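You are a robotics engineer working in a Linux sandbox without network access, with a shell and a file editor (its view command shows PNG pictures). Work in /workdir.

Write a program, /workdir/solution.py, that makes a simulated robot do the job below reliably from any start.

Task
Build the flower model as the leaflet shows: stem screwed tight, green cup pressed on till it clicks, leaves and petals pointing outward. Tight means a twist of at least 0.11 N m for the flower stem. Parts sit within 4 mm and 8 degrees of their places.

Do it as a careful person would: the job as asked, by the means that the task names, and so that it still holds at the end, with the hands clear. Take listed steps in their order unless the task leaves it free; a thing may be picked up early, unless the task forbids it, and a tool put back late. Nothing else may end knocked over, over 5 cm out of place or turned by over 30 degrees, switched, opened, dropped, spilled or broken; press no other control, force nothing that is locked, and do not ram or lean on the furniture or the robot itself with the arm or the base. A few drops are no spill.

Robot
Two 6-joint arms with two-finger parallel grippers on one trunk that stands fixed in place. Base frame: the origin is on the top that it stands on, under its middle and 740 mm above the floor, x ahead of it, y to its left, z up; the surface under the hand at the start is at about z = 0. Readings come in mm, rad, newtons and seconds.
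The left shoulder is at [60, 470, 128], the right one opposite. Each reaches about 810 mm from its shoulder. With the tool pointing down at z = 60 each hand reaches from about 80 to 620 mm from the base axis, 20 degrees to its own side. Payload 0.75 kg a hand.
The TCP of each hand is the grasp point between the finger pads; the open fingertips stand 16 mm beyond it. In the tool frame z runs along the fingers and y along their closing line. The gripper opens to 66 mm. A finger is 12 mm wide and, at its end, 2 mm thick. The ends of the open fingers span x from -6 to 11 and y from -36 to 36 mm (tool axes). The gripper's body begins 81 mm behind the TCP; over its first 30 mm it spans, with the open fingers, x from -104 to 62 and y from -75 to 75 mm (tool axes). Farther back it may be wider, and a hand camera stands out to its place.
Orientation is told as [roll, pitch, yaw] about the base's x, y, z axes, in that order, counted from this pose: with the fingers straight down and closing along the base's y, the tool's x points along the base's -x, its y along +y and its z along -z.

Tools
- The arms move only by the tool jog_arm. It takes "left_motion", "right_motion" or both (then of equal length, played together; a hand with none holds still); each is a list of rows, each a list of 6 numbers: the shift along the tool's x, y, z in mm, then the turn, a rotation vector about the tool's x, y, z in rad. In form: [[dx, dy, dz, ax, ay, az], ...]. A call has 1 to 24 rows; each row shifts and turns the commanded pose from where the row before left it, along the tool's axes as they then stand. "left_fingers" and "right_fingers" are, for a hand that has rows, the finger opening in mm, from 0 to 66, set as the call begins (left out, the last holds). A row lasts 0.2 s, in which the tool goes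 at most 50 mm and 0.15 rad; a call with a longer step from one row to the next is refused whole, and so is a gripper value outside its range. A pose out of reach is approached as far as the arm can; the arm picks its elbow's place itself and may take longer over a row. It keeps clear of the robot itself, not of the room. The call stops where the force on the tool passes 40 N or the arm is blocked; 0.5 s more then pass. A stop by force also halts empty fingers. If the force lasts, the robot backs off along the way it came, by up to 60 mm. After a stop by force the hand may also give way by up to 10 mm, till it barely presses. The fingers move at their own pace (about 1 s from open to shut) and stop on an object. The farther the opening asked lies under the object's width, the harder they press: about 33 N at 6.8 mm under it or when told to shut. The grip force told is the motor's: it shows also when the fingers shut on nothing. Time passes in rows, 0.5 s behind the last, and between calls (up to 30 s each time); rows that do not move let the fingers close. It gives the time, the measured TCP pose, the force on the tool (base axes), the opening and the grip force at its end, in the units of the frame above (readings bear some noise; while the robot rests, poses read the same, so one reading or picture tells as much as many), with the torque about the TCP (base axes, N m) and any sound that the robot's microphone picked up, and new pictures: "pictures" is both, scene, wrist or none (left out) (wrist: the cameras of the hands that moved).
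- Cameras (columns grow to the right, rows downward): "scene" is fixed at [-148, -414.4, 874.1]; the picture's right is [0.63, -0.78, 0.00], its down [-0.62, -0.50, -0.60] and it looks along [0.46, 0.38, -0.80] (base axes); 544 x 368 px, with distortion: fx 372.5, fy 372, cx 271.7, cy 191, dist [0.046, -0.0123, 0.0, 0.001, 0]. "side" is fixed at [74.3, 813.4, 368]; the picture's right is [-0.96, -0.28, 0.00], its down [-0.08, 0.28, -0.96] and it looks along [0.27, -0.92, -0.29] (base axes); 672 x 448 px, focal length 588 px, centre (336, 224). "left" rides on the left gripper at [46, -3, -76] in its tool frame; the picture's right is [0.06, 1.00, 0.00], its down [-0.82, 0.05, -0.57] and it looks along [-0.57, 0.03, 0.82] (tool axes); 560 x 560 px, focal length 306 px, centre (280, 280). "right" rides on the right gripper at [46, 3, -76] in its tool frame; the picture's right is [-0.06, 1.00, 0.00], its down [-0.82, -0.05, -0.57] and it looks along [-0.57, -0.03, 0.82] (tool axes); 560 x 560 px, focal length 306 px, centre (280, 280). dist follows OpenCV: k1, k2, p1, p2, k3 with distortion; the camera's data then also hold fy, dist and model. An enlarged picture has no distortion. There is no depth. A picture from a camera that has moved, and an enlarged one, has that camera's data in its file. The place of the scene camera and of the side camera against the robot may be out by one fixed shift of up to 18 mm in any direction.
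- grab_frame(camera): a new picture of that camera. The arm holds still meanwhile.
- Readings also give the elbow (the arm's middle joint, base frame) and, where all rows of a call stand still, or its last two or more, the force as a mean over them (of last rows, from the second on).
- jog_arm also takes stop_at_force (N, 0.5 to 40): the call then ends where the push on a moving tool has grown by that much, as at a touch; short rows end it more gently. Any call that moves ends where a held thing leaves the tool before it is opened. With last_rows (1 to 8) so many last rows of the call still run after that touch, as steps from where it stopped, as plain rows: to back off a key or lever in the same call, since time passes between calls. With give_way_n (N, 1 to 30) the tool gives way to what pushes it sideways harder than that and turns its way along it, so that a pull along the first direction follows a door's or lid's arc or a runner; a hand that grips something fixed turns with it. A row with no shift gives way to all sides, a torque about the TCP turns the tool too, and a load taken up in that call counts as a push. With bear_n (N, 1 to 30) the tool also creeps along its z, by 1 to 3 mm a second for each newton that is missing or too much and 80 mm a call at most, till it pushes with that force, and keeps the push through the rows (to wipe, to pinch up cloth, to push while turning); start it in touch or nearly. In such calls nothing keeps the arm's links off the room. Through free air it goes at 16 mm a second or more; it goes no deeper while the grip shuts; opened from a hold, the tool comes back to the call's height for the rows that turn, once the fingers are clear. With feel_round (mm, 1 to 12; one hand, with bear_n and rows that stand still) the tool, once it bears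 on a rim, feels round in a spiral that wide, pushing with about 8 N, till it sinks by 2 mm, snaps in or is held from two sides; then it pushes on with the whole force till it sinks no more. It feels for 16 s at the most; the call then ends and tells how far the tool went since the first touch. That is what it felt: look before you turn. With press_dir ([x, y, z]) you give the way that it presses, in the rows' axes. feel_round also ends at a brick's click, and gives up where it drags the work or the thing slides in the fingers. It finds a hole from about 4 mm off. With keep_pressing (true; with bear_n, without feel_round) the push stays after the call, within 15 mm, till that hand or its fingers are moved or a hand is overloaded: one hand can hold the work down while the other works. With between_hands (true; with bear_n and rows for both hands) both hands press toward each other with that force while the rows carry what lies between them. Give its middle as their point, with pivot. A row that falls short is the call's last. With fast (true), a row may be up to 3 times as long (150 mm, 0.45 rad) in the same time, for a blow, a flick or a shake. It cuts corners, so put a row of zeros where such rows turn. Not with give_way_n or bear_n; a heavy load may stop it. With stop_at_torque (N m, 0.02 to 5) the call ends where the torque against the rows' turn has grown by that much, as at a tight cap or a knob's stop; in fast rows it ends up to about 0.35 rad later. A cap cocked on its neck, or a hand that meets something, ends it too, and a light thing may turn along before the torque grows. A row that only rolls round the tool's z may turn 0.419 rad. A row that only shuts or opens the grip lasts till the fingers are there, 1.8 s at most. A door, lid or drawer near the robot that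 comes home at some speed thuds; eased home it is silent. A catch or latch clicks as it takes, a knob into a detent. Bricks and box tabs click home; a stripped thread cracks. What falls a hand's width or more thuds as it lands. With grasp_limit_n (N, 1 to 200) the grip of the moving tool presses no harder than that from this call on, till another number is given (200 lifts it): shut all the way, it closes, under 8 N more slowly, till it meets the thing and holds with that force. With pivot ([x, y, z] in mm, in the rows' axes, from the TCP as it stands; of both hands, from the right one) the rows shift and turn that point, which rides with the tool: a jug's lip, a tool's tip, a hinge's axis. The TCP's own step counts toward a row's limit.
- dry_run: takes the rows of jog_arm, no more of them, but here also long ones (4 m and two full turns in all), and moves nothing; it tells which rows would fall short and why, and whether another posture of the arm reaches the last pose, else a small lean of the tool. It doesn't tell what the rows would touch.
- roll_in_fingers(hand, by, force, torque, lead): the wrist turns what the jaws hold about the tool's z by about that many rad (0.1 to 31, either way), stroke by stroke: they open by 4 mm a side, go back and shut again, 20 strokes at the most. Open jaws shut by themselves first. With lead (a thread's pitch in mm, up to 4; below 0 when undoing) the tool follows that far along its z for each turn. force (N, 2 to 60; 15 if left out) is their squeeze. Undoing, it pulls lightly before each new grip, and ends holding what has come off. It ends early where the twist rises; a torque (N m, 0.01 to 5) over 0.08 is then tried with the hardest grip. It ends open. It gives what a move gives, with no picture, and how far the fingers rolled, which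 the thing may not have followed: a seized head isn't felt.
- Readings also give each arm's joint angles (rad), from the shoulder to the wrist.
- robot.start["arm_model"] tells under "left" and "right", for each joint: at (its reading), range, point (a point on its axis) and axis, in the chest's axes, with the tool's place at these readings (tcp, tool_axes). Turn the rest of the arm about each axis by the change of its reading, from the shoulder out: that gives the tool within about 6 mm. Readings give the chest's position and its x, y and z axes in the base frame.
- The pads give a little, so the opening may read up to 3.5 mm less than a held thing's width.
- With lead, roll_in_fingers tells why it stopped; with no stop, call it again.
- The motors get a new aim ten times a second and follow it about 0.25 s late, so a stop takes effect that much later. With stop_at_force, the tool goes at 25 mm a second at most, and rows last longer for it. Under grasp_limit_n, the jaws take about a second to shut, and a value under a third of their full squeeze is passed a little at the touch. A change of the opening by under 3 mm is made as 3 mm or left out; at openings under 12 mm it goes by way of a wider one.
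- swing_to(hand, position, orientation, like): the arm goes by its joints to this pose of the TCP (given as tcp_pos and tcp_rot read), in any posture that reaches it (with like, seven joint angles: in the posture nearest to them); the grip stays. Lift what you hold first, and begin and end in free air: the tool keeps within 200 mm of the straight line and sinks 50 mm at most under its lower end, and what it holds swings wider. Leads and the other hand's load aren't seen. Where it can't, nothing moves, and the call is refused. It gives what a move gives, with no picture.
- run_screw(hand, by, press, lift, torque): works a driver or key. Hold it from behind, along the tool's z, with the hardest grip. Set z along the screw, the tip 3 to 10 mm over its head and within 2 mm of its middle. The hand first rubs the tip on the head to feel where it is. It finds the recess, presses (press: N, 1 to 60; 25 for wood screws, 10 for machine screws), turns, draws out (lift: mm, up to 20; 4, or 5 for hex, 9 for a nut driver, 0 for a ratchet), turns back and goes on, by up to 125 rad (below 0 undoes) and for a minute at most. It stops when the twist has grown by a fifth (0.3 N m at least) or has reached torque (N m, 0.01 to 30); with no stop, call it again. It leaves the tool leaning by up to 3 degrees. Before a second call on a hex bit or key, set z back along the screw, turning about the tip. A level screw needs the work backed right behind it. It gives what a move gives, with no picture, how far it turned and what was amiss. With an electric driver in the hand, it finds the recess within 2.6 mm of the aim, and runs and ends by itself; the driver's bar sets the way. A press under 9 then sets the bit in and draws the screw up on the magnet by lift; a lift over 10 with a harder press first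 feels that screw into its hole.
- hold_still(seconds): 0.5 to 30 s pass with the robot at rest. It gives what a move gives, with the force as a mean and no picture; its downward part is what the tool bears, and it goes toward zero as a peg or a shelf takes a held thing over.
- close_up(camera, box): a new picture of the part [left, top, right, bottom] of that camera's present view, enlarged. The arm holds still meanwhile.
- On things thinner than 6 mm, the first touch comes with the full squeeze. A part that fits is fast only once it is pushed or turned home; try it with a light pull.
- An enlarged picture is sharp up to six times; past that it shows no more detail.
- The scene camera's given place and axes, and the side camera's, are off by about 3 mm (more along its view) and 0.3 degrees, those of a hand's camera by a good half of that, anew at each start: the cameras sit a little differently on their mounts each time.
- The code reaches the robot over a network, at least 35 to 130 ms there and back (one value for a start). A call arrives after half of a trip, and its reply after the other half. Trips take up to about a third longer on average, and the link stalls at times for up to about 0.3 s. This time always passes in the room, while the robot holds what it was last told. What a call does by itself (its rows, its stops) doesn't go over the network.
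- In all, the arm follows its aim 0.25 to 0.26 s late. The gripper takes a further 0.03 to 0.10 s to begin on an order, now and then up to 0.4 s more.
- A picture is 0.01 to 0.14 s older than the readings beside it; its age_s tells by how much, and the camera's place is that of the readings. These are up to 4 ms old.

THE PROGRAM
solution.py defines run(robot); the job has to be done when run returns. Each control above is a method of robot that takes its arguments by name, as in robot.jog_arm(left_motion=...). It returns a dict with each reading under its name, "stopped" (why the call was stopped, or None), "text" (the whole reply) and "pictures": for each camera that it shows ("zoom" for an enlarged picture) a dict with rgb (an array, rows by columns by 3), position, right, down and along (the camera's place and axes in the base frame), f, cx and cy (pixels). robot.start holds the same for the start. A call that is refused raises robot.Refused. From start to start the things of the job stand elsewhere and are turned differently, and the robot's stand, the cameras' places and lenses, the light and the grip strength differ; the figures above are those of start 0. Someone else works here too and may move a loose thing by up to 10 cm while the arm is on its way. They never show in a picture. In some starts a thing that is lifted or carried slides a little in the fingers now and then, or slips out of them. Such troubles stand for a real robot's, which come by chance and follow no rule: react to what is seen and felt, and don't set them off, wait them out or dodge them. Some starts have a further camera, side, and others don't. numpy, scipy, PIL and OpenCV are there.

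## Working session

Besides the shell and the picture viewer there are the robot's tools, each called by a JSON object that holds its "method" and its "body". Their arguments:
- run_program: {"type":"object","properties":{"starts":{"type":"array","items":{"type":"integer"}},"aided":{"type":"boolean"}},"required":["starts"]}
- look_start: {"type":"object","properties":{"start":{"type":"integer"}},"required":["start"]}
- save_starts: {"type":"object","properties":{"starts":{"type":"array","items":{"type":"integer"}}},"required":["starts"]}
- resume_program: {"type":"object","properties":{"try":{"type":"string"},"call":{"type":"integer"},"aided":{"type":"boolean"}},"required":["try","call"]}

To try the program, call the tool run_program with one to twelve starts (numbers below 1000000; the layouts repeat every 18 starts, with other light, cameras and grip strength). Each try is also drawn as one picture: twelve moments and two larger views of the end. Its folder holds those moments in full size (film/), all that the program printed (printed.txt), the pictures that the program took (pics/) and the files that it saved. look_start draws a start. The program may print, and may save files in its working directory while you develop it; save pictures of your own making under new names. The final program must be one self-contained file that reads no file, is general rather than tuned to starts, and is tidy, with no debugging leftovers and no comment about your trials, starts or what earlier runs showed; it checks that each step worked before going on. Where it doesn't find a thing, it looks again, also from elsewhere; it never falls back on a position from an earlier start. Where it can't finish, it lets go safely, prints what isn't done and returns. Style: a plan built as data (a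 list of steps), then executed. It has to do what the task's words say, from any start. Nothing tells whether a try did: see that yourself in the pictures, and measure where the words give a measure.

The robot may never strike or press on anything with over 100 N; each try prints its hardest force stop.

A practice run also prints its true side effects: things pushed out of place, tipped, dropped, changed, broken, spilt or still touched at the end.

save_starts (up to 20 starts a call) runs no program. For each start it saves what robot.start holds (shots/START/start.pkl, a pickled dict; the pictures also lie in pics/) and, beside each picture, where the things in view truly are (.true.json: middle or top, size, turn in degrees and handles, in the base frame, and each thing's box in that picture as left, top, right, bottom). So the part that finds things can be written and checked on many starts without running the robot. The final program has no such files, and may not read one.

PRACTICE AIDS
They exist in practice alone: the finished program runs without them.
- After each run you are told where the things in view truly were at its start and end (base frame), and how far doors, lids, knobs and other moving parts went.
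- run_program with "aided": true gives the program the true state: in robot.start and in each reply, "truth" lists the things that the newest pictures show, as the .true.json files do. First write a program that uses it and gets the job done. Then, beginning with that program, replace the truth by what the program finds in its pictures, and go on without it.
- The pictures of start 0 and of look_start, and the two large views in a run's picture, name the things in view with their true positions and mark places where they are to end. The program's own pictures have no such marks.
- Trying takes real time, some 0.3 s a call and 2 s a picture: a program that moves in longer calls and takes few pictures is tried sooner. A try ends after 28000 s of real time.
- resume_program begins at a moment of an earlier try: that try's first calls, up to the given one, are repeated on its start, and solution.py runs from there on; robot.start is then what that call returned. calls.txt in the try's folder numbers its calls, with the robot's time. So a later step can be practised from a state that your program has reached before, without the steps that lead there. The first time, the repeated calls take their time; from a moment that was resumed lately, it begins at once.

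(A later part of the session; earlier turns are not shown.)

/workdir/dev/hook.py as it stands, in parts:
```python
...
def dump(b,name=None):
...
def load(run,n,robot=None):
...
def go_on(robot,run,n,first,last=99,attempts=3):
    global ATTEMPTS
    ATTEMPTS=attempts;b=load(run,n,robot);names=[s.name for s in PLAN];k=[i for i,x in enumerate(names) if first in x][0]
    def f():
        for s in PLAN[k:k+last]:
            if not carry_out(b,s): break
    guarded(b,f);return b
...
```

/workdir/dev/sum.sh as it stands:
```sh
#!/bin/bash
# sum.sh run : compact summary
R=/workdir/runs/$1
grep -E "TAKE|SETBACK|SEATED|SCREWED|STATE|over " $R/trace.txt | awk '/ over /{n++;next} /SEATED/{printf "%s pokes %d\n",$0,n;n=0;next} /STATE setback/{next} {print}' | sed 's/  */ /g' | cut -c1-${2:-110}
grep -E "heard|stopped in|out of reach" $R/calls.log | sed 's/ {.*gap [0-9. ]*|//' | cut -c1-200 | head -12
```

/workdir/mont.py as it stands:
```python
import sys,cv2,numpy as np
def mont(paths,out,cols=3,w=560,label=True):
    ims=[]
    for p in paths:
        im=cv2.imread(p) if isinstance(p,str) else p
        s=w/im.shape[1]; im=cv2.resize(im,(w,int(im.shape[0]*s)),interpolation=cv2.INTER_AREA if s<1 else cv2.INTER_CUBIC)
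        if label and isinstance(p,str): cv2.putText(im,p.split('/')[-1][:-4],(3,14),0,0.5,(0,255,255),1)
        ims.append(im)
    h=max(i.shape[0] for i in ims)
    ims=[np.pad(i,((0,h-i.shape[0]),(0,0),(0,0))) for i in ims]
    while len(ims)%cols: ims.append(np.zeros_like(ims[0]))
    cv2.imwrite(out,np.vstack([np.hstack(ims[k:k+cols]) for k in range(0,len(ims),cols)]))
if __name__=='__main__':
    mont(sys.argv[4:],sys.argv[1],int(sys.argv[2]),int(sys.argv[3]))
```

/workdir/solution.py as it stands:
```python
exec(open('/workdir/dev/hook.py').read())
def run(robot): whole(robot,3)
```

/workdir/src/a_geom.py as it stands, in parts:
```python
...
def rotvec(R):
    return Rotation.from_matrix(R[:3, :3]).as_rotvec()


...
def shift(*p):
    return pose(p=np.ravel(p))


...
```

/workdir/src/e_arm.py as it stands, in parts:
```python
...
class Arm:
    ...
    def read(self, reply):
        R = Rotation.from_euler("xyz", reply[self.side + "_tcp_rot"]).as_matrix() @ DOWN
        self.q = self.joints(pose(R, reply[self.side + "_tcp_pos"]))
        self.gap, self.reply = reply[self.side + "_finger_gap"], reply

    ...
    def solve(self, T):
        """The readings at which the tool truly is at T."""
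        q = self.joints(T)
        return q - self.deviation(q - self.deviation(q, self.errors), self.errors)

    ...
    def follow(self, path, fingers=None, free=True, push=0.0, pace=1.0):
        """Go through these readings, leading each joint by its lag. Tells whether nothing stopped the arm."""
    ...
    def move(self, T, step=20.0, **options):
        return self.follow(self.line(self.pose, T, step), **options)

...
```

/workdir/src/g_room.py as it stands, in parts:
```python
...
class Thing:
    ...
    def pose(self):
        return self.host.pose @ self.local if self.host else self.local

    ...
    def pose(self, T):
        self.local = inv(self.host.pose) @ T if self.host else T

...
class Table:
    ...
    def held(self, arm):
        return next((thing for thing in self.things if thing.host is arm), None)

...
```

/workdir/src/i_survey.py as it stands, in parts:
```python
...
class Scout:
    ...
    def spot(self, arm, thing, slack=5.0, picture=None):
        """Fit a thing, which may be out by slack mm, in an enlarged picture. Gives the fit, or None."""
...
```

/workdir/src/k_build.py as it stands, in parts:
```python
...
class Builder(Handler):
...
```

```bash
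cd /workdir; bash dev/sum.sh 049_start0 120; echo; bash dev/sum.sh 049_start3 120; ls runs/049_start0/film
```

```text
70 STATE find the base and the parts
81 TAKE stem right cost 0.2 lean 1 off [ 2.2 0.9 80.3] gap 16.7
105 SEATED stem [ 0.5 0. 5.1 0.2 -0.1 0.5] pokes 3
105 STATE stand the stem on the base
219 SCREWED [0.0, 0.11, 0.19, 0.12, 0.2, 0.18, 0.21, 0.22] [0.3 0.1 0.7] [ 0.5 0.4 45.3]
219 STATE screw the stem tight
228 TAKE leaf right cost 1.8 lean 3 off [-0.1 0.5 0.2 0.1 0.3 -0.1] gap 12.7
250 TAKE leaf left cost 1.5 lean 49 off [ 1.3 -1.5 0.2 0.3 0.1 0.5] gap 12.7
278 SEATED leaf [-0.2 -0.6 -0.8 0.1 4.3 -0.2] pokes 3
278 STATE put in leaf 1
289 TAKE leaf right cost 2.7 lean 19 off [-0.6 0.1 0.1 0.1 0. -0.1] gap 12.4
312 TAKE leaf right cost 1.5 lean 49 off [ 0.7 -0.6 0.5 -0.2 -0.1 -0.1] gap 12.4
332 SEATED leaf [ 1.1 0.1 -0.7 -0.3 4. -0.2] pokes 1
332 STATE put in leaf 2
344 TAKE cup right cost 0.3 lean 20 off [ 4.7 0.1 18.4] gap 26.7
360 SEATED cup [-0.4 -0.2 5.9 1. -0.9 0.3] pokes 1
360 STATE set the cup on the stem
378 STATE press the cup till it clicks
387 TAKE petal left cost 2.8 lean 27 off [-0.1 -0.6 -0.2 0. 0.3 0.1] gap 12.4
413 SEATED petal [ 2.3 0.2 -1.5 0.5 3.9 -0. ] pokes 3
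413 STATE put in petal 1
421 TAKE petal left cost 4.0 lean 28 off [ 0.4 0.5 -0.2 0.1 0.2 -0. ] gap 12.2
441 SEATED petal [ 1.4 -0.4 -0.5 -0.9 4.1 -0.2] pokes 1
441 STATE put in petal 2
451 SETBACK the fingers do not get round the petal
460 TAKE petal left cost 2.5 lean 8 off [ 0. -0.1 -0.4 -0. -0.1 0.2] gap 12.7
485 TAKE petal right cost 2.0 lean 0 off [-0.1 -0.1 0.6 -0.2 0.2 0.1] gap 12.4
513 SEATED petal [ 2.2 1. -2.1 -0.1 4. 0.3] pokes 2
513 STATE put in petal 3
523 TAKE petal left cost 2.7 lean 23 off [-0.1 0.3 -0.4 -0.2 -0. 0.3] gap 13.0
550 SEATED petal [ 4. -0.2 -1.6 -0.2 8. 0.4] pokes 3
553 SEATED petal [ 0.4 -0.6 1.1 -0.2 3.4 -0.3] pokes 0
553 STATE put in petal 4
561 TAKE petal left cost 2.6 lean 42 off [-0.1 -0.2 -0.4 0.2 -0.1 0.2] gap 12.4
583 TAKE petal left cost 1.4 lean 40 off [-0.1 -0.1 -1.7 0.1 0.1 -0.8] gap 12.4
606 SEATED petal [0.9 0.1 1.3 0.3 4.3 0. ] pokes 2
606 STATE put in petal 5
615 TAKE pistil right cost 1.9 lean 30 off [ 0.1 0.4 22.1] gap 24.0
636 SEATED pistil [ 0.7 -0.2 0.3 -0.8 3.6 -0.1] pokes 1
636 STATE put in the pistil
648 TAKE stamen left cost 2.1 lean 40 off [29.7 0.1 46.7] gap 11.9
675 SEATED stamen [ 0.8 1.3 0.7 -2.2 -0.5 0.3] pokes 3
675 STATE put in stamen 1
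687 TAKE stamen right cost 2.7 lean 46 off [-25. 1.1 44. ] gap 11.6
711 SEATED stamen [ 0.9 0.3 1.3 -0.6 2.1 -2.9] pokes 1
711 STATE put in stamen 2
720 TAKE stamen right cost 1.0 lean 30 off [23.4 0.2 50.6] gap 11.6
743 SEATED stamen [-0.1 0.1 0.6 0. -1.3 -1.7] pokes 2
743 STATE put in stamen 3
753 TAKE stamen right cost 0.3 lean 20 off [17.4 -0.3 53.7] gap 11.9
807 SEATED stamen [-0.6 -1.3 -1.7 2.5 -1.5 -0.7] pokes 10
807 STATE put in stamen 4
818 TAKE stamen right cost 0.3 lean 21 off [17.9 0.4 53.8] gap 11.9
838 SEATED stamen [-0.4 -0.2 0.9 0.4 -1.2 0.3] pokes 1
838 STATE put in stamen 5
838 STATE check the flower
841 STATE take the hands clear
375 t=542.2 jog_arm heard: snap
448 t=630.8 jog_arm left hand out of reach, approached as far as the arm can: row 3 (row 3: the arm would meet the robot's body; short by 5.0 mm and 0.0 rad)
449 t=631.6 jog_arm left hand out of reach, approached as far as the arm can: row 1 (row 1: the arm would meet the robot's body; short by 6.0 mm and 0.0 rad)
450 t=632.4 jog_arm left hand out of reach, approached as far as the arm can: row 1 (row 1: the arm would meet the robot's body; short by 6.0 mm and 0.0 rad)

72 STATE find the base and the parts
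83 TAKE stem right cost 0.0 lean 2 off [ 3.7 0.1 81.9] gap 17.0
103 SEATED stem [-0.6 0.3 4.4 0. -0.4 0.9] pokes 2
103 STATE stand the stem on the base
285 SCREWED [0.0, 0.06, 0.14, 0.12, 0.11, 0.16, 0.15, 0.09, 0.11, 0.18, 0.1, 0.15, 0.12, 0.02, 0.15, 0.15, 0.11] [0.2 0.
285 STATE screw the stem tight
294 TAKE leaf right cost 2.1 lean 17 off [ 0. 0.4 -0.2 -0. -0.1 -0.1] gap 12.5
317 SEATED leaf [-1.2 -0.5 -0.2 -0.3 3.7 -0.2] pokes 2
317 STATE put in leaf 1
329 TAKE leaf right cost 1.5 lean 17 off [-0.2 -1. -1.7 0.2 0.2 -0. ] gap 12.3
354 SEATED leaf [-1.1 -0.1 -0.2 0.1 -2.4 0.3] pokes 1
354 STATE put in leaf 2
367 TAKE cup right cost 0.1 lean 1 off [ 4.2 -0.2 16.5] gap 27.0
386 SEATED cup [ 0.4 -0. 4.6 -0.4 0.9 -0. ] pokes 2
386 STATE set the cup on the stem
404 STATE press the cup till it clicks
415 TAKE petal left cost 2.3 lean 5 off [ 0.4 -0.5 0.1 -0. 0.1 0. ] gap 12.6
437 SEATED petal [ 1.3 0.9 -1.2 -0.5 4. 0. ] pokes 2
437 STATE put in petal 1
447 TAKE petal left cost 3.5 lean 15 off [ 0.1 2.2 -0.4 -0.4 -0.1 -0.2] gap 12.5
471 SEATED petal [ 2.3 0.1 -1.2 -0.8 4.5 0.2] pokes 1
471 STATE put in petal 2
482 TAKE petal left cost 1.0 lean 25 off [-0.1 -0.8 0.5 -0.1 -0.1 0.2] gap 12.6
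505 TAKE petal right cost 0.9 lean 30 off [-0.1 0.6 -0.1 -0.1 0.2 -0. ] gap 12.6
524 SEATED petal [ 1.9 -1. -0.6 0.7 6. -0.2] pokes 1
524 STATE put in petal 3
536 TAKE petal left cost 2.0 lean 23 off [-1.1 0.8 1.5 -0.2 -0.2 0. ] gap 12.3
556 SEATED petal [ 3.6 -0.9 -1.7 -0. 7.4 -0.8] pokes 1
559 SEATED petal [0. 0.5 0.9 0.4 3.6 0.1] pokes 0
559 STATE put in petal 4
568 TAKE petal left cost 1.6 lean 49 off [-0.5 -0.3 0.2 -0. 0.1 -0.3] gap 12.6
598 SEATED petal [ 1.6 -0.2 -1.6 -0.8 5.4 -0.1] pokes 4
598 STATE put in petal 5
610 TAKE pistil right cost 1.6 lean 15 off [ 2.2 0. 22.3] gap 24.1
630 SEATED pistil [ 1. 1.5 -0.1 1.2 -0.8 -0.5] pokes 1
630 STATE put in the pistil
641 TAKE stamen right cost 0.8 lean 21 off [17.9 -0.3 54.1] gap 11.8
665 SEATED stamen [ 4.2 2.9 -1.5 0.5 0.2 0.5] pokes 1
668 SEATED stamen [ 1.2 -0.5 2.1 0.9 -0.6 2.8] pokes 0
668 STATE put in stamen 1
679 TAKE stamen right cost 1.4 lean 21 off [17.6 0.6 54.4] gap 12.0
718 SEATED stamen [-1.5 2.8 -0.6 -2.3 -1.3 -0.8] pokes 5
718 STATE put in stamen 2
729 TAKE stamen right cost 0.4 lean 20 off [15.5 -0.4 53. ] gap 11.8
749 SEATED stamen [-0.7 -1.7 -0.6 2.8 -0.9 -0.8] pokes 1
749 STATE put in stamen 3
760 TAKE stamen right cost 0.1 lean 10 off [11.5 0.5 56.2] gap 12.0
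811 SEATED stamen [-4. -0.5 -1.7 1.1 -5. 4.8] pokes 8
814 SEATED stamen [-0.2 -0.5 3.1 0.8 -0.3 -2.9] pokes 0
814 SETBACK the stamen is not in its seat
825 TAKE stamen right cost 0.1 lean 14 off [ 9.9 -0.2 55.9] gap 12.0
865 SEATED stamen [-1. 0.7 1.4 -0.3 -0.8 0.6] pokes 7
865 STATE put in stamen 4
876 TAKE stamen right cost 0.4 lean 21 off [17.8 1.6 53.5] gap 12.0
997 SETBACK the stamen is not in its seat
1057 SETBACK no stamen is to be seen
1117 SETBACK no stamen is to be seen
1119 STATE take the hands clear
401 t=558.5 jog_arm heard: snap
00_0s.png
01_34s.png
02_88s.png
03_131s.png
04_180s.png
05_253s.png
06_396s.png
07_550s.png
08_679s.png
09_797s.png
10_981s.png
11_1135s.png
```

View /workdir/runs/049_start0/film.png

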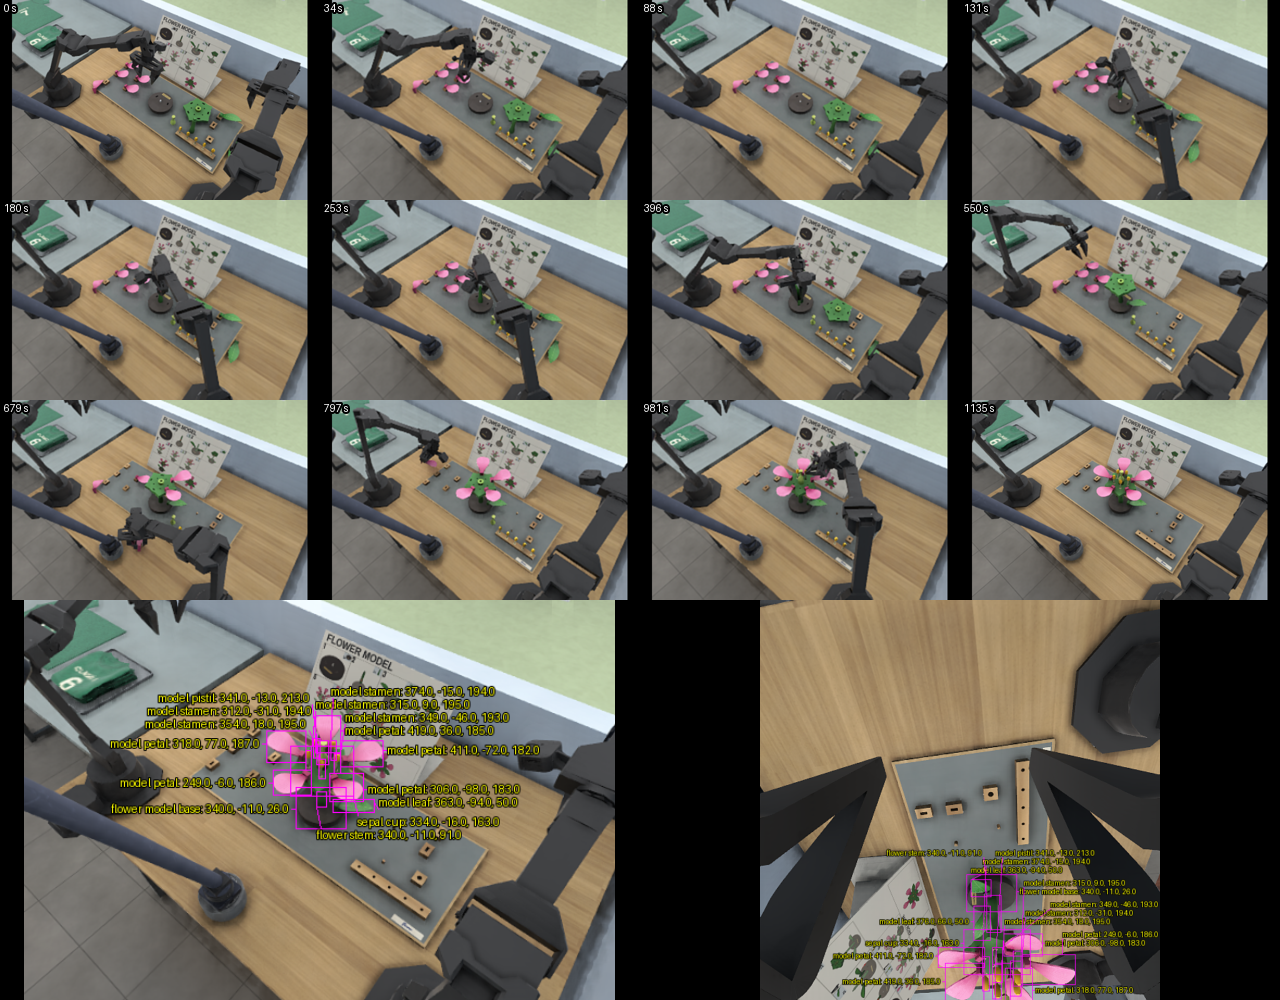

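```bash
cd /workdir && awk '$1>=103 && $1<=285' runs/049_start3/trace.txt | grep -E "twist|SCREW" | cut -c1-200 | awk '{printf "%s: r%s M%s g%s F%s z%s |", $1,$3,$4,$5,$6,$7; if(NR%4==0) print ""}'; echo; grep SCREWED runs/049_start3/trace.txt; awk '$1>=105 && $1<=219' runs/049_start0/trace.txt | grep -E "twist" | awk '{printf "%s: r%s M%s g%s F%s z%s |", $1,$3,$4,$5,$6,$7; if(NR%4==0) print ""}'
```

```text
114: r-1.36 M0.07 g15.9 F9.9 z84.7 |115: r-0.52 M0.07 g15.5 F15.5 z84.0 |116: r0.32 M0.04 g16.0 F9.9 z83.7 |117: r1.16 M0.01 g15.8 F9.4 z83.4 |
118: r2.0 M0.07 g15.9 F16.7 z83.2 |127: r-1.36 M0.11 g13.2 F14.5 z84.7 |128: r-0.52 M0.04 g12.4 F0.7 z84.5 |129: r0.32 M-0.02 g12.8 F7.9 z84.1 |
130: r1.16 M-0.01 g12.6 F8.2 z83.5 |131: r2.0 M0.05 g13.0 F14.0 z83.2 |139: r-1.36 M0.04 g13.2 F9.9 z84.7 |140: r-0.52 M0.07 g12.7 F11.9 z84.0 |
141: r0.32 M0.06 g12.6 F14.7 z83.0 |142: r1.16 M0.07 g13.0 F6.6 z82.7 |143: r2.0 M0.06 g12.6 F5.2 z82.5 |152: r-1.36 M0.1 g16.1 F11.0 z85.5 |
153: r-0.52 M0.13 g16.3 F9.8 z85.3 |155: r-0.44 M0.06 g16.1 F16.7 z85.2 |163: r-1.36 M0.01 g15.7 F0.7 z85.1 |164: r-0.52 M0.05 g15.4 F11.0 z84.9 |
165: r0.32 M0.07 g15.8 F12.7 z84.0 |166: r1.16 M0.06 g15.3 F12.6 z83.6 |167: r2.0 M0.06 g15.8 F8.3 z83.4 |176: r-1.36 M0.1 g12.6 F5.1 z85.1 |
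177: r-0.52 M0.04 g12.6 F6.5 z84.7 |178: r0.32 M0.02 g12.7 F13.6 z82.2 |179: r1.16 M0.04 g13.0 F12.6 z82.0 |180: r2.0 M0.05 g12.6 F13.2 z82.0 |
189: r-1.36 M0.03 g13.5 F6.0 z84.6 |190: r-0.52 M0.03 g13.1 F6.8 z84.4 |191: r0.32 M0.13 g13.8 F13.0 z83.3 |193: r0.4 M0.14 g16.4 F6.6 z83.1 |
195: r0.48 M0.12 g19.5 F15.9 z82.6 |200: r-1.36 M0.14 g15.4 F7.1 z85.6 |202: r-1.28 M0.11 g16.4 F7.1 z85.2 |210: r-1.36 M0.03 g15.2 F16.6 z85.8 |
211: r-0.52 M0.15 g15.8 F7.0 z82.4 |213: r-0.44 M0.16 g16.3 F15.0 z81.4 |215: r-0.36 M0.15 g19.4 F8.7 z81.0 |217: r-0.28 M0.09 g19.0 F10.9 z80.9 |
225: r-1.36 M0.14 g14.8 F6.3 z82.7 |227: r-1.28 M0.11 g15.5 F12.3 z82.9 |235: r-1.36 M0.09 g14.8 F5.1 z84.9 |236: r-0.52 M0.14 g16.4 F10.1 z87.1 |
238: r-0.44 M0.18 g15.6 F16.8 z86.6 |240: r-0.36 M0.1 g19.6 F12.7 z86.6 |247: r-1.36 M0.12 g12.8 F0.4 z85.9 |248: r-0.52 M0.19 g13.0 F5.7 z84.2 |
250: r-0.44 M0.15 g17.3 F15.4 z83.5 |252: r-0.36 M0.12 g19.0 F11.7 z82.9 |260: r-1.36 M0.09 g13.8 F6.3 z85.4 |261: r-0.52 M0.12 g13.1 F10.8 z81.7 |
262: r0.32 M0.17 g15.7 F11.4 z78.9 |264: r0.4 M0.02 g15.8 F5.9 z78.8 |270: r-1.36 M0.1 g13.6 F5.6 z85.2 |271: r-0.52 M0.15 g13.1 F7.6 z83.6 |
273: r-0.44 M0.15 g16.7 F15.3 z82.7 |275: r-0.36 M0.15 g19.1 F14.6 z82.5 |277: r-0.28 M0.11 g19.9 F5.6 z82.3 |285: r[0.0, M0.06, g0.14, F0.12, z0.11, |

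285 SCREWED [0.0, 0.06, 0.14, 0.12, 0.11, 0.16, 0.15, 0.09, 0.11, 0.18, 0.1, 0.15, 0.12, 0.02, 0.15, 0.15, 0.11] [0.2 0.1 0.5] [  -0.1   -0.2 -151.1]
116: r-1.36 M0.06 g12.6 F8.3 z85.5 |117: r-0.52 M0.02 g12.7 F8.6 z85.5 |118: r0.32 M0.03 g13.0 F14.0 z84.2 |119: r1.16 M0.1 g12.2 F15.3 z82.2 |
120: r2.0 M0.05 g12.5 F15.3 z80.9 |129: r-1.36 M0.06 g15.9 F1.6 z86.1 |130: r-0.52 M0.02 g16.0 F7.4 z85.9 |131: r0.32 M0.03 g16.1 F6.4 z85.6 |
132: r1.16 M0.04 g16.0 F3.5 z85.4 |133: r2.0 M0.05 g16.2 F5.5 z85.2 |142: r-1.36 M0.04 g16.4 F1.9 z83.3 |143: r-0.52 M0.06 g16.3 F6.7 z83.1 |
144: r0.32 M0.06 g15.8 F7.6 z83.0 |145: r1.16 M0.02 g15.8 F17.9 z82.7 |146: r2.0 M0.04 g15.5 F10.8 z82.5 |155: r-1.36 M0.03 g15.2 F2.7 z84.7 |
156: r-0.52 M0.06 g15.2 F14.7 z84.4 |157: r0.32 M0.05 g15.8 F2.3 z84.3 |158: r1.16 M0.03 g16.0 F9.1 z84.3 |159: r2.0 M0.08 g15.7 F15.8 z83.9 |
166: r-1.36 M-0.01 g12.8 F4.6 z83.5 |167: r-0.52 M0.04 g12.2 F5.9 z83.3 |168: r0.32 M0.04 g12.3 F13.1 z82.8 |169: r1.16 M0.04 g12.7 F13.1 z82.3 |
170: r2.0 M0.01 g13.1 F10.3 z82.0 |179: r-1.36 M0.03 g12.3 F8.5 z82.2 |180: r-0.52 M0.04 g12.6 F9.5 z82.0 |181: r0.32 M0.04 g12.4 F13.0 z80.6 |
182: r1.16 M0.03 g12.6 F12.4 z80.4 |183: r2.0 M0.16 g12.9 F2.6 z79.1 |185: r2.08 M0.11 g16.1 F7.7 z78.7 |192: r-1.36 M0.1 g15.9 F3.9 z82.9 |
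193: r-0.52 M0.17 g15.5 F9.9 z81.4 |195: r-0.44 M0.19 g15.4 F8.0 z80.9 |197: r-0.36 M0.12 g19.5 F8.1 z80.6 |205: r-1.36 M0.14 g16.5 F2.4 z85.4 |
207: r-1.28 M0.2 g16.1 F9.6 z85.8 |209: r-1.2 M0.18 g17.1 F12.5 z86.0 |211: r-1.12 M0.21 g32.9 F19.0 z85.5 |213: r-1.04 M0.22 g33.1 F16.7 z86.0 |
```

```bash
cd /workdir && awk '$1>=749 && $1<=1000' runs/049_start3/trace.txt | grep -vE "fit (spot|scan) (petal|leaf|base|stem)|    k 0.9" | cut -c1-130 | head -150
```

```text
749  fit spot stamen 0.93 207 [334.  -60.  174.7] tilt 1.7 d [-0.7 -1.7 -0.6] [ 2.8 -0.9 -0.8]
749 SEATED stamen [-0.7 -1.7 -0.6  2.8 -0.9 -0.8]
749 STATE put in stamen 3
752  fit spot stamen 0.87 223 [ 255.3 -336.    25.7] tilt 0.3 d [-4.  -0.7  0.2] [-0.2 -0.1  0.2]
755  fit spot stamen 0.88 231 [ 255.2 -336.1   24.6] tilt 0.4 d [-0.2 -0.  -1.2] [ 0.1 -0.1  0.9]
760 TAKE stamen right cost 0.1 lean 10 off [11.5  0.5 56.2] gap 12.0
762  fit examine stamen 0.73 161 [ 255.4 -336.    45. ] tilt 1.1 d [-0.8  0.7 -0.4] [ 1.1  0.4 -0. ]
762     k 0.75 gap 12.0 0.64 210 [-0.4 -0.3 -0.4 -0.  -0.1 -0. ]
762     k 1 gap 12.0 0.73 161 [-0.8  0.7 -0.4  1.1  0.4 -0. ]
762  fit examine stamen 0.82 159 [ 255.7 -335.7   44.1] tilt 1.2 d [-0.5  0.9 -1.4] [ 1.2  0.6 -0. ]
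762 EXAMINED 0.73 0.73 161 [-0.8  0.7 -0.4  1.1  0.4 -0. ] True
762 view 0.97 [0. 0. 0.]
765  fit spot cup 0.71 146 [306.6 -38.  173.4] tilt 2.0 d [ 0.5  0.4 -0.3] [-1.7  2.1  0.6]
767  fit examine stamen 0.80 162 [274.1 -37.7 200.5] tilt 1.7 d [ 0.1 -0.1 -0.1] [ 0.  -0.1 -0. ]
767     k 0.75 gap 12.0 0.68 207 [ 0.6 -0.6 -0.  -0.2 -0.5  0. ]
767     k 1 gap 12.0 0.8 162 [ 0.1 -0.1 -0.1  0.  -0.1 -0. ]
767  fit examine stamen 0.83 159 [274.4 -37.6 199.8] tilt 1.8 d [ 0.4  0.1 -0.8] [-0.   0.  -0.1]
767  fit examine stamen 0.83 159 [274.7 -37.5 198.8] tilt 2.0 d [-0.2 -0.2  4.1] [-0.1  0.2 -0.1]
767  fit examine stamen 0.83 158 [274.7 -37.5 199. ] tilt 2.0 d [-4.  -2.5  0.5] [-0.1  0.2 -0.1]
767 EXAMINED 0.8 0.8 162 [ 0.1 -0.1 -0.1  0.  -0.1 -0. ] True
771 over [0. 0.] [ 0.8 -0.1 17.6]
774 over [0. 0.] [ 0.8  0.3 17.2]
777 over [0. 0.] [ 1.2  0.2 17.7]
778    lower 13.2 [ 0.1 -0.2 13.9] [7.1, 13.9, 5.7] 12.0
779    lower 9.4 [-1.   0.3 13.5] [3.5, 7.1, 3.3] 12.0
782 over [2. 0.] [ 1.4 -1.3 16.1]
785 over [2. 0.] [ 2.8  1.  17.6]
788 over [2. 0.] [ 2.9 -0.1 17.4]
789    lower 12.9 [ 1.8 -0.8 14.3] [6.9, 11.8, 7.4] 12.0
790    lower 9.8 [ 1.1 -0.5 13.4] [5.8, 11.0, 8.9] 12.0
793 over [1.  1.7] [ 0.6  1.7 14.7]
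794    lower 10.2 [ 0.6  1.8 13.1] [6.2, 12.8, 7.8] 12.0
795    lower 8.6 [ 1.9  3.8 12.8] [2.8, 8.1, 15.7] 11.8
798 over [-1.   1.7] [-0.4  1.9 17.9]
799    lower 13.4 [-1.3  2.4 14.3] [5.8, 12.3, 5.5] 11.8
800    lower 9.8 [-1.6  2.3  9.2] [6.4, 12.7, 5.7] 11.8
801    lower 4.7 [-1.3  2.1  4.9] [6.6, 12.2, 4.7] 11.8
802    lower 0.4 [-1.1  2.   4. ] [6.2, 12.0, 7.8] 11.8
803    bear 6 [0. 0. 0.] [-0.2 -0.4  3.9] [-4.0, -7.9, 3.4] None
804    bear 9 [0.1 0.2 0. ] [-0.7  0.3  3.5] [-3.4, -7.7, 7.7] None
805    bear 12 [0.4 0.1 0. ] [-0.8  0.4  3.2] [1.7, 4.9, 17.7] None
806    bear 15 [ 0.7 -0.1  0. ] [-1.5  1.2  2.8] [0.4, 6.0, 24.0] None
807    bear 18 [ 1.3 -0.6  0. ] [-3.2 -0.2 -0.1] [-0.7, 1.9, 20.9] None
811  fit spot stamen 0.22 189 [268.4 -37.5 173. ] tilt 2.7 d [-4.2 -0.6 -1.4] [-0.6  0.6  1.4]
811  fit spot stamen 0.88 173 [268.6 -37.4 172.7] tilt 3.8 d [ 0.5 -0.4 -1.6] [ 1.1 -5.1  4.8]
811 SEATED stamen [-4.  -0.5 -1.7  1.1 -5.   4.8]
813  fit spot cup 0.72 161 [304.1 -37.4 174. ] tilt 3.9 d [-1.4 -2.3  0.4] [ 5.3 -0.3 -0.7]
814  fit spot stamen 0.90 228 [269.7 -36.6 174.5] tilt 4.2 d [-0.2 -0.5  3.1] [ 0.8 -0.3 -3. ]
814 SEATED stamen [-0.2 -0.5  3.1  0.8 -0.3 -2.9]
814 SETBACK the stamen is not in its seat
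814 STATE setback
817  fit spot stamen 0.90 226 [268.8 -37.2 173.5] tilt 4.5 d [-0.9 -0.6 -0.9] [-0.3 -0.3 -2.7]
820  fit spot stamen 0.89 230 [268.7 -37.3 172.7] tilt 4.6 d [-0.1 -0.1 -0.8] [-0.2 -0.1 -2.6]
825 TAKE stamen right cost 0.1 lean 14 off [ 9.9 -0.2 55.9] gap 12.0
827  fit examine stamen 0.76 160 [269.  -37.3 189.8] tilt 4.9 d [-0.2 -0.9 -0.4] [-0.6 -0.4  0. ]
827     k 0.75 gap 12.0 0.64 206 [-0.7  0.  -0.4  0.2  0.3  0. ]
827     k 1 gap 12.0 0.76 160 [-0.2 -0.9 -0.4 -0.6 -0.4  0. ]
827  fit examine stamen 0.80 157 [269.3 -37.2 189.4] tilt 4.9 d [-0.  -0.8 -0.9] [-0.6 -0.4  0.1]
827  fit examine stamen 0.81 156 [270.  -36.9 187.9] tilt 4.7 d [-0.2 -1.   3.5] [-0.8 -0.3  0.2]
827 EXAMINED 0.76 0.76 160 [-0.2 -0.9 -0.4 -0.6 -0.4  0. ] True
827 view 0.94 [0. 0. 0.]
829  fit spot cup 0.67 140 [303.7 -38.4 173.4] tilt 3.9 d [ 0.7 -0.5 -0.3] [-0.  -0.1 -0. ]
831  fit examine stamen 0.79 161 [270.1 -36.9 197.4] tilt 4.0 d [-0.  0. -0.] [-0.  -0.1 -0. ]
831     k 0.75 gap 12.0 0.61 212 [-0.3  0.4  0.   0.5  0.3  0. ]
831     k 1 gap 12.0 0.79 161 [-0.   0.  -0.  -0.  -0.1 -0. ]
831  fit examine stamen 0.81 158 [270.3 -36.9 196.9] tilt 4.0 d [ 0.2  0.2 -0.5] [-0.  -0.  -0.1]
831 EXAMINED 0.79 0.79 161 [-0.   0.  -0.  -0.  -0.1 -0. ] True
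835 over [0. 0.] [ 0.7 -0.1 16.7]
836    lower 12.2 [-0.2  0.3 14.3] [4.0, 10.9, 7.1] 11.8
837    lower 9.8 [-0.3  1.9 13.9] [-2.9, -4.3, 6.9] 12.0
840 over [2. 0.] [ 2.   1.  15.5]
843 over [2. 0.] [ 0.7  0.5 16.5]
846 over [2. 0.] [ 2.3  0.8 16.1]
847    lower 11.6 [ 1.9  1.2 15.2] [2.1, 6.3, 2.1] 11.8
850 over [1.  1.7] [ 0.6  2.  14.8]
851    lower 10.3 [ 0.3  2.1 14.4] [2.9, 10.4, 7.1] 11.8
854 over [-1.   1.7] [-0.4  0.7 16.1]
857 over [-1.   1.7] [-0.6  2.1 18. ]
858    lower 13.5 [-0.   1.5 14.2] [3.8, 11.6, 6.7] 11.8
859    lower 9.7 [-0.1  0.9  9. ] [1.3, 1.4, 3.3] 11.8
860    lower 4.5 [0.1 1.2 2.1] [-1.0, -2.7, 0.9] 11.8
861    lower -2.4 [0.2 1.1 1.3] [2.3, 8.7, 5.9] 11.8
865  fit spot stamen 0.92 224 [269.3 -35.7 172.6] tilt 4.5 d [-1.   0.7  1.4] [-0.3 -0.8  0.6]
865 SEATED stamen [-1.   0.7  1.4 -0.3 -0.8  0.6]
865 STATE put in stamen 4
868  fit spot stamen 0.93 237 [ 255.  -210.8   25.9] tilt 0.5 d [-1.  -3.5  2.1] [ 0.2  0.  -1.1]
871  fit spot stamen 0.93 245 [ 255.2 -211.    24.2] tilt 0.7 d [ 0.2 -0.3 -1.7] [ 0.2 -0.1  0.3]
876 TAKE stamen right cost 0.4 lean 21 off [17.8  1.6 53.5] gap 12.0
878  fit examine stamen 0.84 167 [ 256.3 -211.3   43.8] tilt 1.7 d [-1.8  0.3 -0.1] [0.5 2.1 0. ]
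878     k 0.75 gap 12.0 0.56 226 [-0.6  0.1  0.   0.1  1.   0. ]
878     k 1 gap 12.0 0.84 167 [-1.8  0.3 -0.1  0.5  2.   0. ]
878 EXAMINED 0.84 0.84 167 [-1.8  0.3 -0.1  0.5  2.   0. ] True
878 view 0.89 [0. 0. 0.]
881  fit spot cup 0.67 132 [303.7 -38.  173.5] tilt 3.9 d [-0.3  0.1 -0. ] [-0.4 -0.8 -0.9]
883  fit examine stamen 0.85 168 [290.1 -70.5 198.9] tilt 4.1 d [ 0.4  0.  -0. ] [ 0.1 -0.3 -0. ]
883     k 0.75 gap 12.0 0.59 225 [ 0.7  0.1  0.1  0.  -0.5 -0. ]
883     k 1 gap 12.0 0.85 168 [ 0.4  0.  -0.   0.1 -0.3 -0. ]
883 EXAMINED 0.85 0.85 168 [ 0.4  0.  -0.   0.1 -0.3 -0. ] True
887 over [0. 0.] [-0.5 -0.4 16.4]
888    lower 11.9 [-0.3  1.2 13.2] [-1.8, -5.3, 3.0] 11.8
889    lower 8.7 [ 0.1  4.2 12.4] [1.5, 5.0, 12.9] 11.8
892 over [2. 0.] [ 1.5  0.1 17.1]
893    lower 12.6 [ 2.5 -0.3 12.3] [1.1, 2.0, 3.1] 11.8
894    lower 7.8 [ 3.2  3.7 11.6] [2.9, 5.8, 12.1] 11.8
897 over [1.  1.7] [ 0.4  1.4 16.1]
898    lower 11.6 [ 1.7  2.3 12.4] [4.4, 7.3, 3.0] 11.8
899    lower 7.9 [ 1.8  4.2 11.3] [3.3, 4.4, 12.5] 11.7
902 over [-1.   1.7] [ 1.   1.6 15.9]
905 over [-1.   1.7] [-1.5  2.2 17.3]
906    lower 12.8 [-0.4  1.6 12.1] [6.0, 8.9, 3.6] 11.7
907    lower 7.6 [-0.4  3.3 10.5] [1.7, 3.6, 10.3] 11.7
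908    lower 6.0 [-0.3  3.4 10.5] [-3.6, -4.7, 3.3] 11.7
911 over [-2.  0.] [-1.6  1.1 17.2]
914 over [-2.  0.] [-1.8 -0.1 15.9]
915    lower 11.4 [-2.6 -0.3 10. ] [0.8, 2.7, 6.6] 11.7
916    lower 5.5 [-2.7  3.9  8.9] [2.2, 4.0, 8.3] 11.7
917    bear 6 [0. 0. 0.] [-0.9 -0.9  8.4] [-2.6, -3.3, 3.2] None
918    bear 9 [0.4 0.3 0. ] [-1.2 -0.3  7.6] [-1.1, 0.9, 11.2] None
919    bear 12 [0.8 0.5 0. ] [-1.5  0.1  7.2] [1.4, 5.1, 16.4] None
920    bear 15 [1.4 0.5 0. ] [-1.4  0.2  5.9] [3.1, 7.6, 19.5] None
921    bear 18 [2.  0.4 0. ] [ -0.3  -6.1 -15. ] [0.9, 2.7, 4.8] None
925  fit spot stamen 0.00 224 [291.4 -69.6 173.5] tilt 3.9 d [0. 0. 0.] [0. 0. 0.]
925  fit spot stamen 0.01 229 [288.5 -66.5 173.4] tilt 3.9 d [-0.3 -0.9 -0.1] [-0.1  0.  -0.2]
925  fit spot stamen 0.02 225 [287.  -71.6 173.3] tilt 4.0 d [ 0.9 -1.8 -0.3] [-0.1 -0.1 -0.1]
927  fit spot cup 0.67 144 [304.2 -39.5 174. ] tilt 5.2 d [1.6 0.1 0.3] [1.6 4.3 1.4]
928  fit spot stamen 0.00 197 [292.7 -71.6 171.2] tilt 5.1 d [0. 0. 0.] [0. 0. 0.]
928  fit spot stamen 0.02 201 [290.7 -65.3 171.6] tilt 5.2 d [-0.6  2.4  0.2] [ 0.2  0.  -0.1]
928  fit spot stamen 0.06 202 [286.9 -71.6 171.1] tilt 5.0 d [-1.3 -0.4  0. ] [-0.   0.2  0.3]
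997 SETBACK the stamen is not in its seat
997 STATE setback
```

```bash
cd /workdir && cat > dev/exp.py <<'EOF'
exec(open('/workdir/dev/hook.py').read())
class Done(Exception): pass
def ins(b,arm,seat):
    dump(b,'hover');pickle.dump(seat,open('seat.pkl','wb'))
    th=b.table.held(arm);cup=b.table.one(CUP);tip=-14*Z
    tool=lambda xy,z: seat@shift(*xy,z)@inv(th.local)
    place=lambda: put(inv(seat)@th.pose,tip)-tip
    print('seat x',seat[:3,0],'tool x',arm.pose[:3,0],'q',arm.q)
    def look(tag):
        p=arm.look(put(cup.pose,CUP.shape.points),8);f=b.spot(arm,cup,2,p)
        S=f.pose@inv(cup.pose)@seat
        print(tag,'place',place(),'hole',(inv(seat)@S)[:3,3],'rot',rotvec(inv(seat)@S)/DEG,'sc %.2f'%f.score,'lag',(arm.aim-arm.q)/DEG)
    look('start');look('again')
    g=arm.solve(tool((0,0),22))
    for j in (0,3,4,5,1,2):
        for s in (1,-1):
            d=np.zeros(6);d[j]=s*(1.5 if j in(0,1,2) else 4)*DEG
            hi=arm.solve(tool((0,0),50))
            arm.follow([hi]);arm.follow([hi+d,hi+d]);arm.follow([hi+d/2,hi]);look(f'j{j} {s}')
    for k in range(3):
        arm.move(tool((0,0),40),5);arm.move(tool((0,0),20),3);look('down')
        arm.move(tool((0,0),26),3);look('up')
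    raise Done
def run(robot):
    Builder.insert=ins
    try: go_on(robot,'049_start3',749,'stamen 4',1,1)
    except Done: pass
EOF
echo "exec(open('/workdir/dev/exp.py').read())" > solution.py; head -5 runs/049_start3/calls.txt; sed -n 749,751p runs/049_start3/calls.txt
```

```text
1 2.9 s jog_arm
2 5.7 s jog_arm
3 8.1 s jog_arm
4 8.1 s grab_frame
5 8.4 s close_up
749 1001.2 s close_up
750 1004.6 s jog_arm
751 1004.7 s grab_frame
```

{"method": "resume_program", "body": {"try": "049_start3", "call": 749, "aided": true}}

```text
start 3: the program ran to its end; ended at 1072 s after 83 calls; force stops 0; side effects: flower stamen4 is still touched; picture: runs/050_start3/film.png
truly, at the start (base frame, mm): flower model base middle [306.0, -46.0, 26.0], turned -90.0 degrees; model petal middle [194.0, 283.0, 8.0], turned -30.0 degrees; model petal middle [339.0, 347.0, 11.0], turned -37.0 degrees; model petal middle [485.0, 361.0, 8.0], turned -89.0 degrees; model petal middle [189.0, 155.0, 8.0], turned 30.0 degrees; model petal middle [386.0, 148.0, 35.0], turned -90.0 degrees; model leaf middle [457.0, -356.0, 41.0], turned -90.0 degrees; model leaf middle [392.0, -357.0, 41.0], turned -90.0 degrees; model stamen middle [250.0, -211.0, 44.0], turned -90.0 degrees; model stamen middle [250.0, -253.0, 44.0], turned -90.0 degrees; model stamen middle [250.0, -295.0, 44.0], turned -90.0 degrees; model stamen middle [250.0, -337.0, 44.0], turned -90.0 degrees; model stamen middle [250.0, -379.0, 44.0], turned -90.0 degrees; model pistil middle [251.0, -158.0, 47.0], turned 36.0 degrees; flower stem middle [302.0, -246.0, 67.0], turned -90.0 degrees; sepal cup middle [396.0, -211.0, 34.0], turned -90.0 degrees
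truly, at the end (base frame, mm): flower model base middle [305.0, -42.0, 26.0], turned -94.0 degrees; model petal middle [330.0, -130.0, 186.0], turned -75.0 degrees; model petal middle [235.0, 17.0, 185.0], turned 141.0 degrees; model petal middle [398.0, -46.0, 182.0], turned -3.0 degrees; model petal middle [229.0, -91.0, 188.0], turned -147.0 degrees; model petal middle [339.0, 45.0, 181.0], turned 69.0 degrees; model leaf middle [282.0, 41.0, 50.0], turned 106.0 degrees; model leaf middle [270.0, -120.0, 50.0], turned -114.0 degrees; model stamen middle [250.0, -211.0, 44.0], turned -90.0 degrees; model stamen middle [298.0, -8.0, 194.0], turned -31.0 degrees; model stamen middle [335.0, -22.0, 193.0], turned -101.0 degrees; model stamen middle [275.0, -37.0, 221.0], turned -94.0 degrees; model stamen middle [333.0, -62.0, 194.0], turned -23.0 degrees; model pistil middle [307.0, -40.0, 213.0], turned 81.0 degrees; flower stem middle [305.0, -42.0, 91.0], turned -68.0 degrees; sepal cup middle [303.0, -34.0, 163.0], turned -165.0 degrees
sc 0.71 lag [ 0.2  -1.81  0.01  0.15 -0.2   0.24]
again place [-1.21 -1.16 26.29] hole [ 0.41  0.01 -0.48] rot [-0.01 -0.01  0.02] sc 0.72 lag [ 0.2  -1.81  0.01  0.15 -0.2   0.24]
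j0 1 place [ 0.4   0.59 47.34] hole [ 0.12  0.25 -0.12] rot [ 0.08  0.06 -0.04] sc 0.76 lag [-0.18 -1.98  0.07  0.21 -0.29 -0.17]
j0 -1 place [-2.38  0.07 46.98] hole [ 0.43  0.07 -0.27] rot [ 0.05  0.11 -0.02] sc 0.73 lag [ 0.16 -0.65  0.09  0.1   0.07 -0.23]
j3 1 place [ 0.87 -0.36 49.81] hole [-0.09  0.36 -0.35] rot [ 0.05  0.14 -0.04] sc 0.81 lag [-0.13 -0.37 -0.78 -0.25  0.14 -0.18]
j3 -1 place [-0.96  1.78 50.51] hole [ 0.47  0.03 -0.19] rot [ 0.02  0.13 -0.01] sc 0.73 lag [ 0.09 -1.96  0.22  0.28 -0.34  0.12]
j4 1 place [-1.13  0.61 50.34] hole [ 0.45  0.01 -0.21] rot [0.05 0.13 0.03] sc 0.74 lag [ 0.2  -0.5  -0.54  0.1  -0.52  0.17]
j4 -1 place [ 0.2   1.31 45.61] hole [ 0.43  0.54 -0.09] rot [ 0.11 -0.02  0.05] sc 0.73 lag [-0.17 -0.61  0.25  0.16  0.06  0.26]
j5 1 place [ 0.15 -0.51 50.58] hole [ 0.35  0.4  -0.59] rot [ 0.13  0.07 -0.09] sc 0.81 lag [-0.13 -0.26 -0.91 -0.04  0.23 -0.21]
j5 -1 place [-0.1  -0.26 50.04] hole [ 0.27  0.02 -0.11] rot [0.01 0.11 0.03] sc 0.74 lag [ 0.13 -1.84  0.01 -0.18 -0.28  0.14]
j1 1 place [ 1.8  -1.03 51.  ] hole [ 0.33  0.07 -0.44] rot [-0.01  0.14  0.07] sc 0.78 lag [-0.12 -1.91 -0.71 -0.09  0.09  0.2 ]
j1 -1 place [ 0.11  0.34 49.15] hole [0.12 0.06 0.09] rot [ 0.01  0.06 -0.05] sc 0.76 lag [-0.13 -0.23 -0.17  0.19 -0.11 -0.2 ]
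j2 1 place [-1.48  1.68 50.76] hole [ 0.16 -0.09 -0.57] rot [-0.02  0.12 -0.03] sc 0.74 lag [ 0.1  -2.   -0.59  0.24 -0.42  0.15]
j2 -1 place [ 0.47  1.28 47.42] hole [ 0.22  0.12 -0.15] rot [0.04 0.07 0.  ] sc 0.74 lag [-0.14 -0.78  0.18  0.14 -0.34  0.16]
down place [-0.8  -0.84 20.89] hole [ 0.13 -0.06 -0.4 ] rot [-0.02  0.1  -0.06] sc 0.71 lag [-0.01 -1.83  0.07  0.28 -0.36  0.24]
up place [-1.87  0.64 25.93] hole [ 0.15  0.14 -0.35] rot [ 0.07  0.12 -0.07] sc 0.72 lag [-0.21 -0.31 -0.87  0.14  0.21 -0.23]
down place [ 2.3   1.24 18.02] hole [ 0.39  0.25 -0.48] rot [0.09 0.03 0.01] sc 0.70 lag [-0.1  -2.02  0.18  0.26 -0.29  0.2 ]
up place [-1.54 -1.99 30.64] hole [-0.07  0.1  -0.12] rot [0.04 0.24 0.05] sc 0.72 lag [ 0.21 -1.5  -0.77  0.11  0.03 -0.1 ]
down place [ 0.49  0.73 20.56] hole [ 0.21 -0.02 -0.26] rot [ 0.05  0.15 -0.02] sc 0.68 lag [ 0.15 -1.99  0.28 -0.01 -0.43  0.22]
up place [ 1.93  0.65 25.99] hole [ 0.21  0.02 -0.27] rot [0.09 0.1  0.02] sc 0.70 lag [-0.16 -0.41 -0.72  0.28  0.18 -0.2 ]
```

```bash
cd /workdir && ls runs | tail -3 && ls runs/050_start3 | head -40 | tr '\n' ' ' && head -3 runs/050_start3/printed.txt | cut -c1-250 && ls runs/050_start3/pics | tail -8 && f=$(ls runs/050_start3/pics/*.true.json 2>/dev/null | tail -1) && echo $f && python3 -c "
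import json,sys
for t in json.load(open('$f'))['things']:
    if 'stamen' in t['name'] or 'cup' in t['name'] or 'pistil' in t['name']: print(t)"; cat runs/050_start3/trace.txt | head -22 | cut -c1-140
```

```text
049_start0
049_start3
050_start3
calls.log calls.txt film film.png o0752_stamen.jpg o0755_stamen.jpg o0761_stamen.jpg o0764_cup.jpg o0766_stamen.jpg o0768_cup.jpg o0769_cup.jpg o0773_cup.jpg o0777_cup.jpg o0781_cup.jpg o0785_cup.jpg o0789_cup.jpg o0793_cup.jpg o0797_cup.jpg o0801_cup.jpg o0805_cup.jpg o0809_cup.jpg o0813_cup.jpg o0817_cup.jpg o0820_cup.jpg o0822_cup.jpg o0825_cup.jpg o0827_cup.jpg o0830_cup.jpg o0832_cup.jpg pics printed.txt seat.pkl solution.py start.pkl state0767.pkl state0832.pkl trace.txt seat x [ 1.   -0.03 -0.02] tool x [-0.87 -0.47 -0.13] q [ 1.11  0.59  0.73 -0.02  1.74  0.54]
start place [-1.21 -1.16 26.29] hole [ 0.36 -0.03 -0.4 ] rot [0.05 0.01 0.03] sc 0.71 lag [ 0.2  -1.81  0.01  0.15 -0.2   0.24]
again place [-1.21 -1.16 26.29] hole [ 0.41  0.01 -0.48] rot [-0.01 -0.01  0.02] sc 0.72 lag [ 0.2  -1.81  0.01  0.15 -0.2   0.24]
883_zoom.json
883_zoom.png
885_zoom.json
885_zoom.png
888_zoom.json
888_zoom.png
890_zoom.json
890_zoom.png

752  fit spot stamen 0.89 223 [ 255.2 -336.    25.5] tilt 0.3 d [-4.2 -0.7 -0. ] [-0.1 -0.2  0.3]
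755  fit spot stamen 0.89 230 [ 255.3 -336.2   24.6] tilt 0.4 d [ 0.2 -0.2 -0.9] [ 0.  -0.1  1.3]
759 TAKE stamen right cost 0.1 lean 10 off [10.3 -0.2 54.7] gap 11.7
761  fit examine stamen 0.76 157 [ 256.4 -335.5   41.4] tilt 1.4 d [1.2 0.2 0.4] [-0.1 -0.9 -0. ]
761     k 0.75 gap 11.7 0.58 203 [0.1 0.7 0.3 0.5 0.2 0. ]
761     k 0.9 gap 11.7 0.58 176 [ 0.8  0.4  0.3  0.1 -0.7  0. ]
761     k 1 gap 11.7 0.76 157 [ 1.2  0.2  0.4 -0.1 -0.9 -0. ]
761  fit examine stamen 0.79 153 [ 257.  -335.2   40.1] tilt 1.3 d [-2.9 -2.2  1.1] [-0.2 -0.8 -0. ]
761 EXAMINED 0.76 0.76 157 [ 1.2  0.2  0.4 -0.1 -0.9 -0. ] True
761 view 0.97 [0. 0. 0.]
764  fit spot cup 0.73 141 [306.3 -37.8 173.5] tilt 1.9 d [ 0.2  0.2 -0.2] [-1.6  2.1  0.6]
766  fit examine stamen 0.78 157 [274.5 -36.6 200.4] tilt 1.8 d [-0.   0.1  0.1] [ 0.  0. -0.]
766     k 0.75 gap 11.7 0.55 215 [-0.3  0.2  0.2  0.2  0.4 -0. ]
766     k 0.9 gap 11.7 0.66 175 [-0.2  0.2 -0.   0.1 -0.   0. ]
766     k 1 gap 11.7 0.78 157 [-0.   0.1  0.1  0.   0.  -0. ]
766  fit examine stamen 0.80 155 [274.5 -36.6 200.5] tilt 1.7 d [-0.   0.1  0.1] [ 0.1 -0.  -0. ]
766 EXAMINED 0.78 0.78 157 [-0.   0.1  0.1  0.   0.  -0. ] True
767 STATE hover
768  fit spot cup 0.71 134 [306.7 -37.9 173.2] tilt 1.9 d [ 0.1  0.3 -0.4] [0.  0.1 0. ]
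769  fit spot cup 0.72 135 [306.8 -37.9 173.2] tilt 1.9 d [ 0.1  0.4 -0.5] [ 0. -0.  0.]
773  fit spot cup 0.76 144 [306.5 -37.7 173.5] tilt 1.9 d [-0.2  0.2 -0.2] [-0.   0.1 -0. ]
777  fit spot cup 0.73 148 [306.8 -37.9 173.3] tilt 2.0 d [ 0.1  0.4 -0.3] [-0.1  0.1 -0. ]Traceback (most recent call last):
  File "<string>", line 3, in <module>
    for t in json.load(open(''))['things']:
                       ~~~~^^^^
FileNotFoundError: [Errno 2] No such file or directory: ''
```

```bash
cd /workdir && rm -f v/*; python3 mont.py v/a.png 2 640 runs/050_start3/o0764_cup.jpg runs/050_start3/o0766_stamen.jpg runs/049_start3/o0883_stamen.jpg runs/049_start3/o0925_stamen.jpg; cat runs/050_start3/pics/890_zoom.json | head -c 600
```

```text
{"position": [230.8, -69.4, 326.3], "right": [-0.4838, 0.875, 0.0159], "down": [0.682, 0.3656, 0.6334], "along": [0.5484, 0.3172, -0.7737], "f": 558.8, "cx": 344.8, "cy": 492.5, "age_s": 0.028}
```

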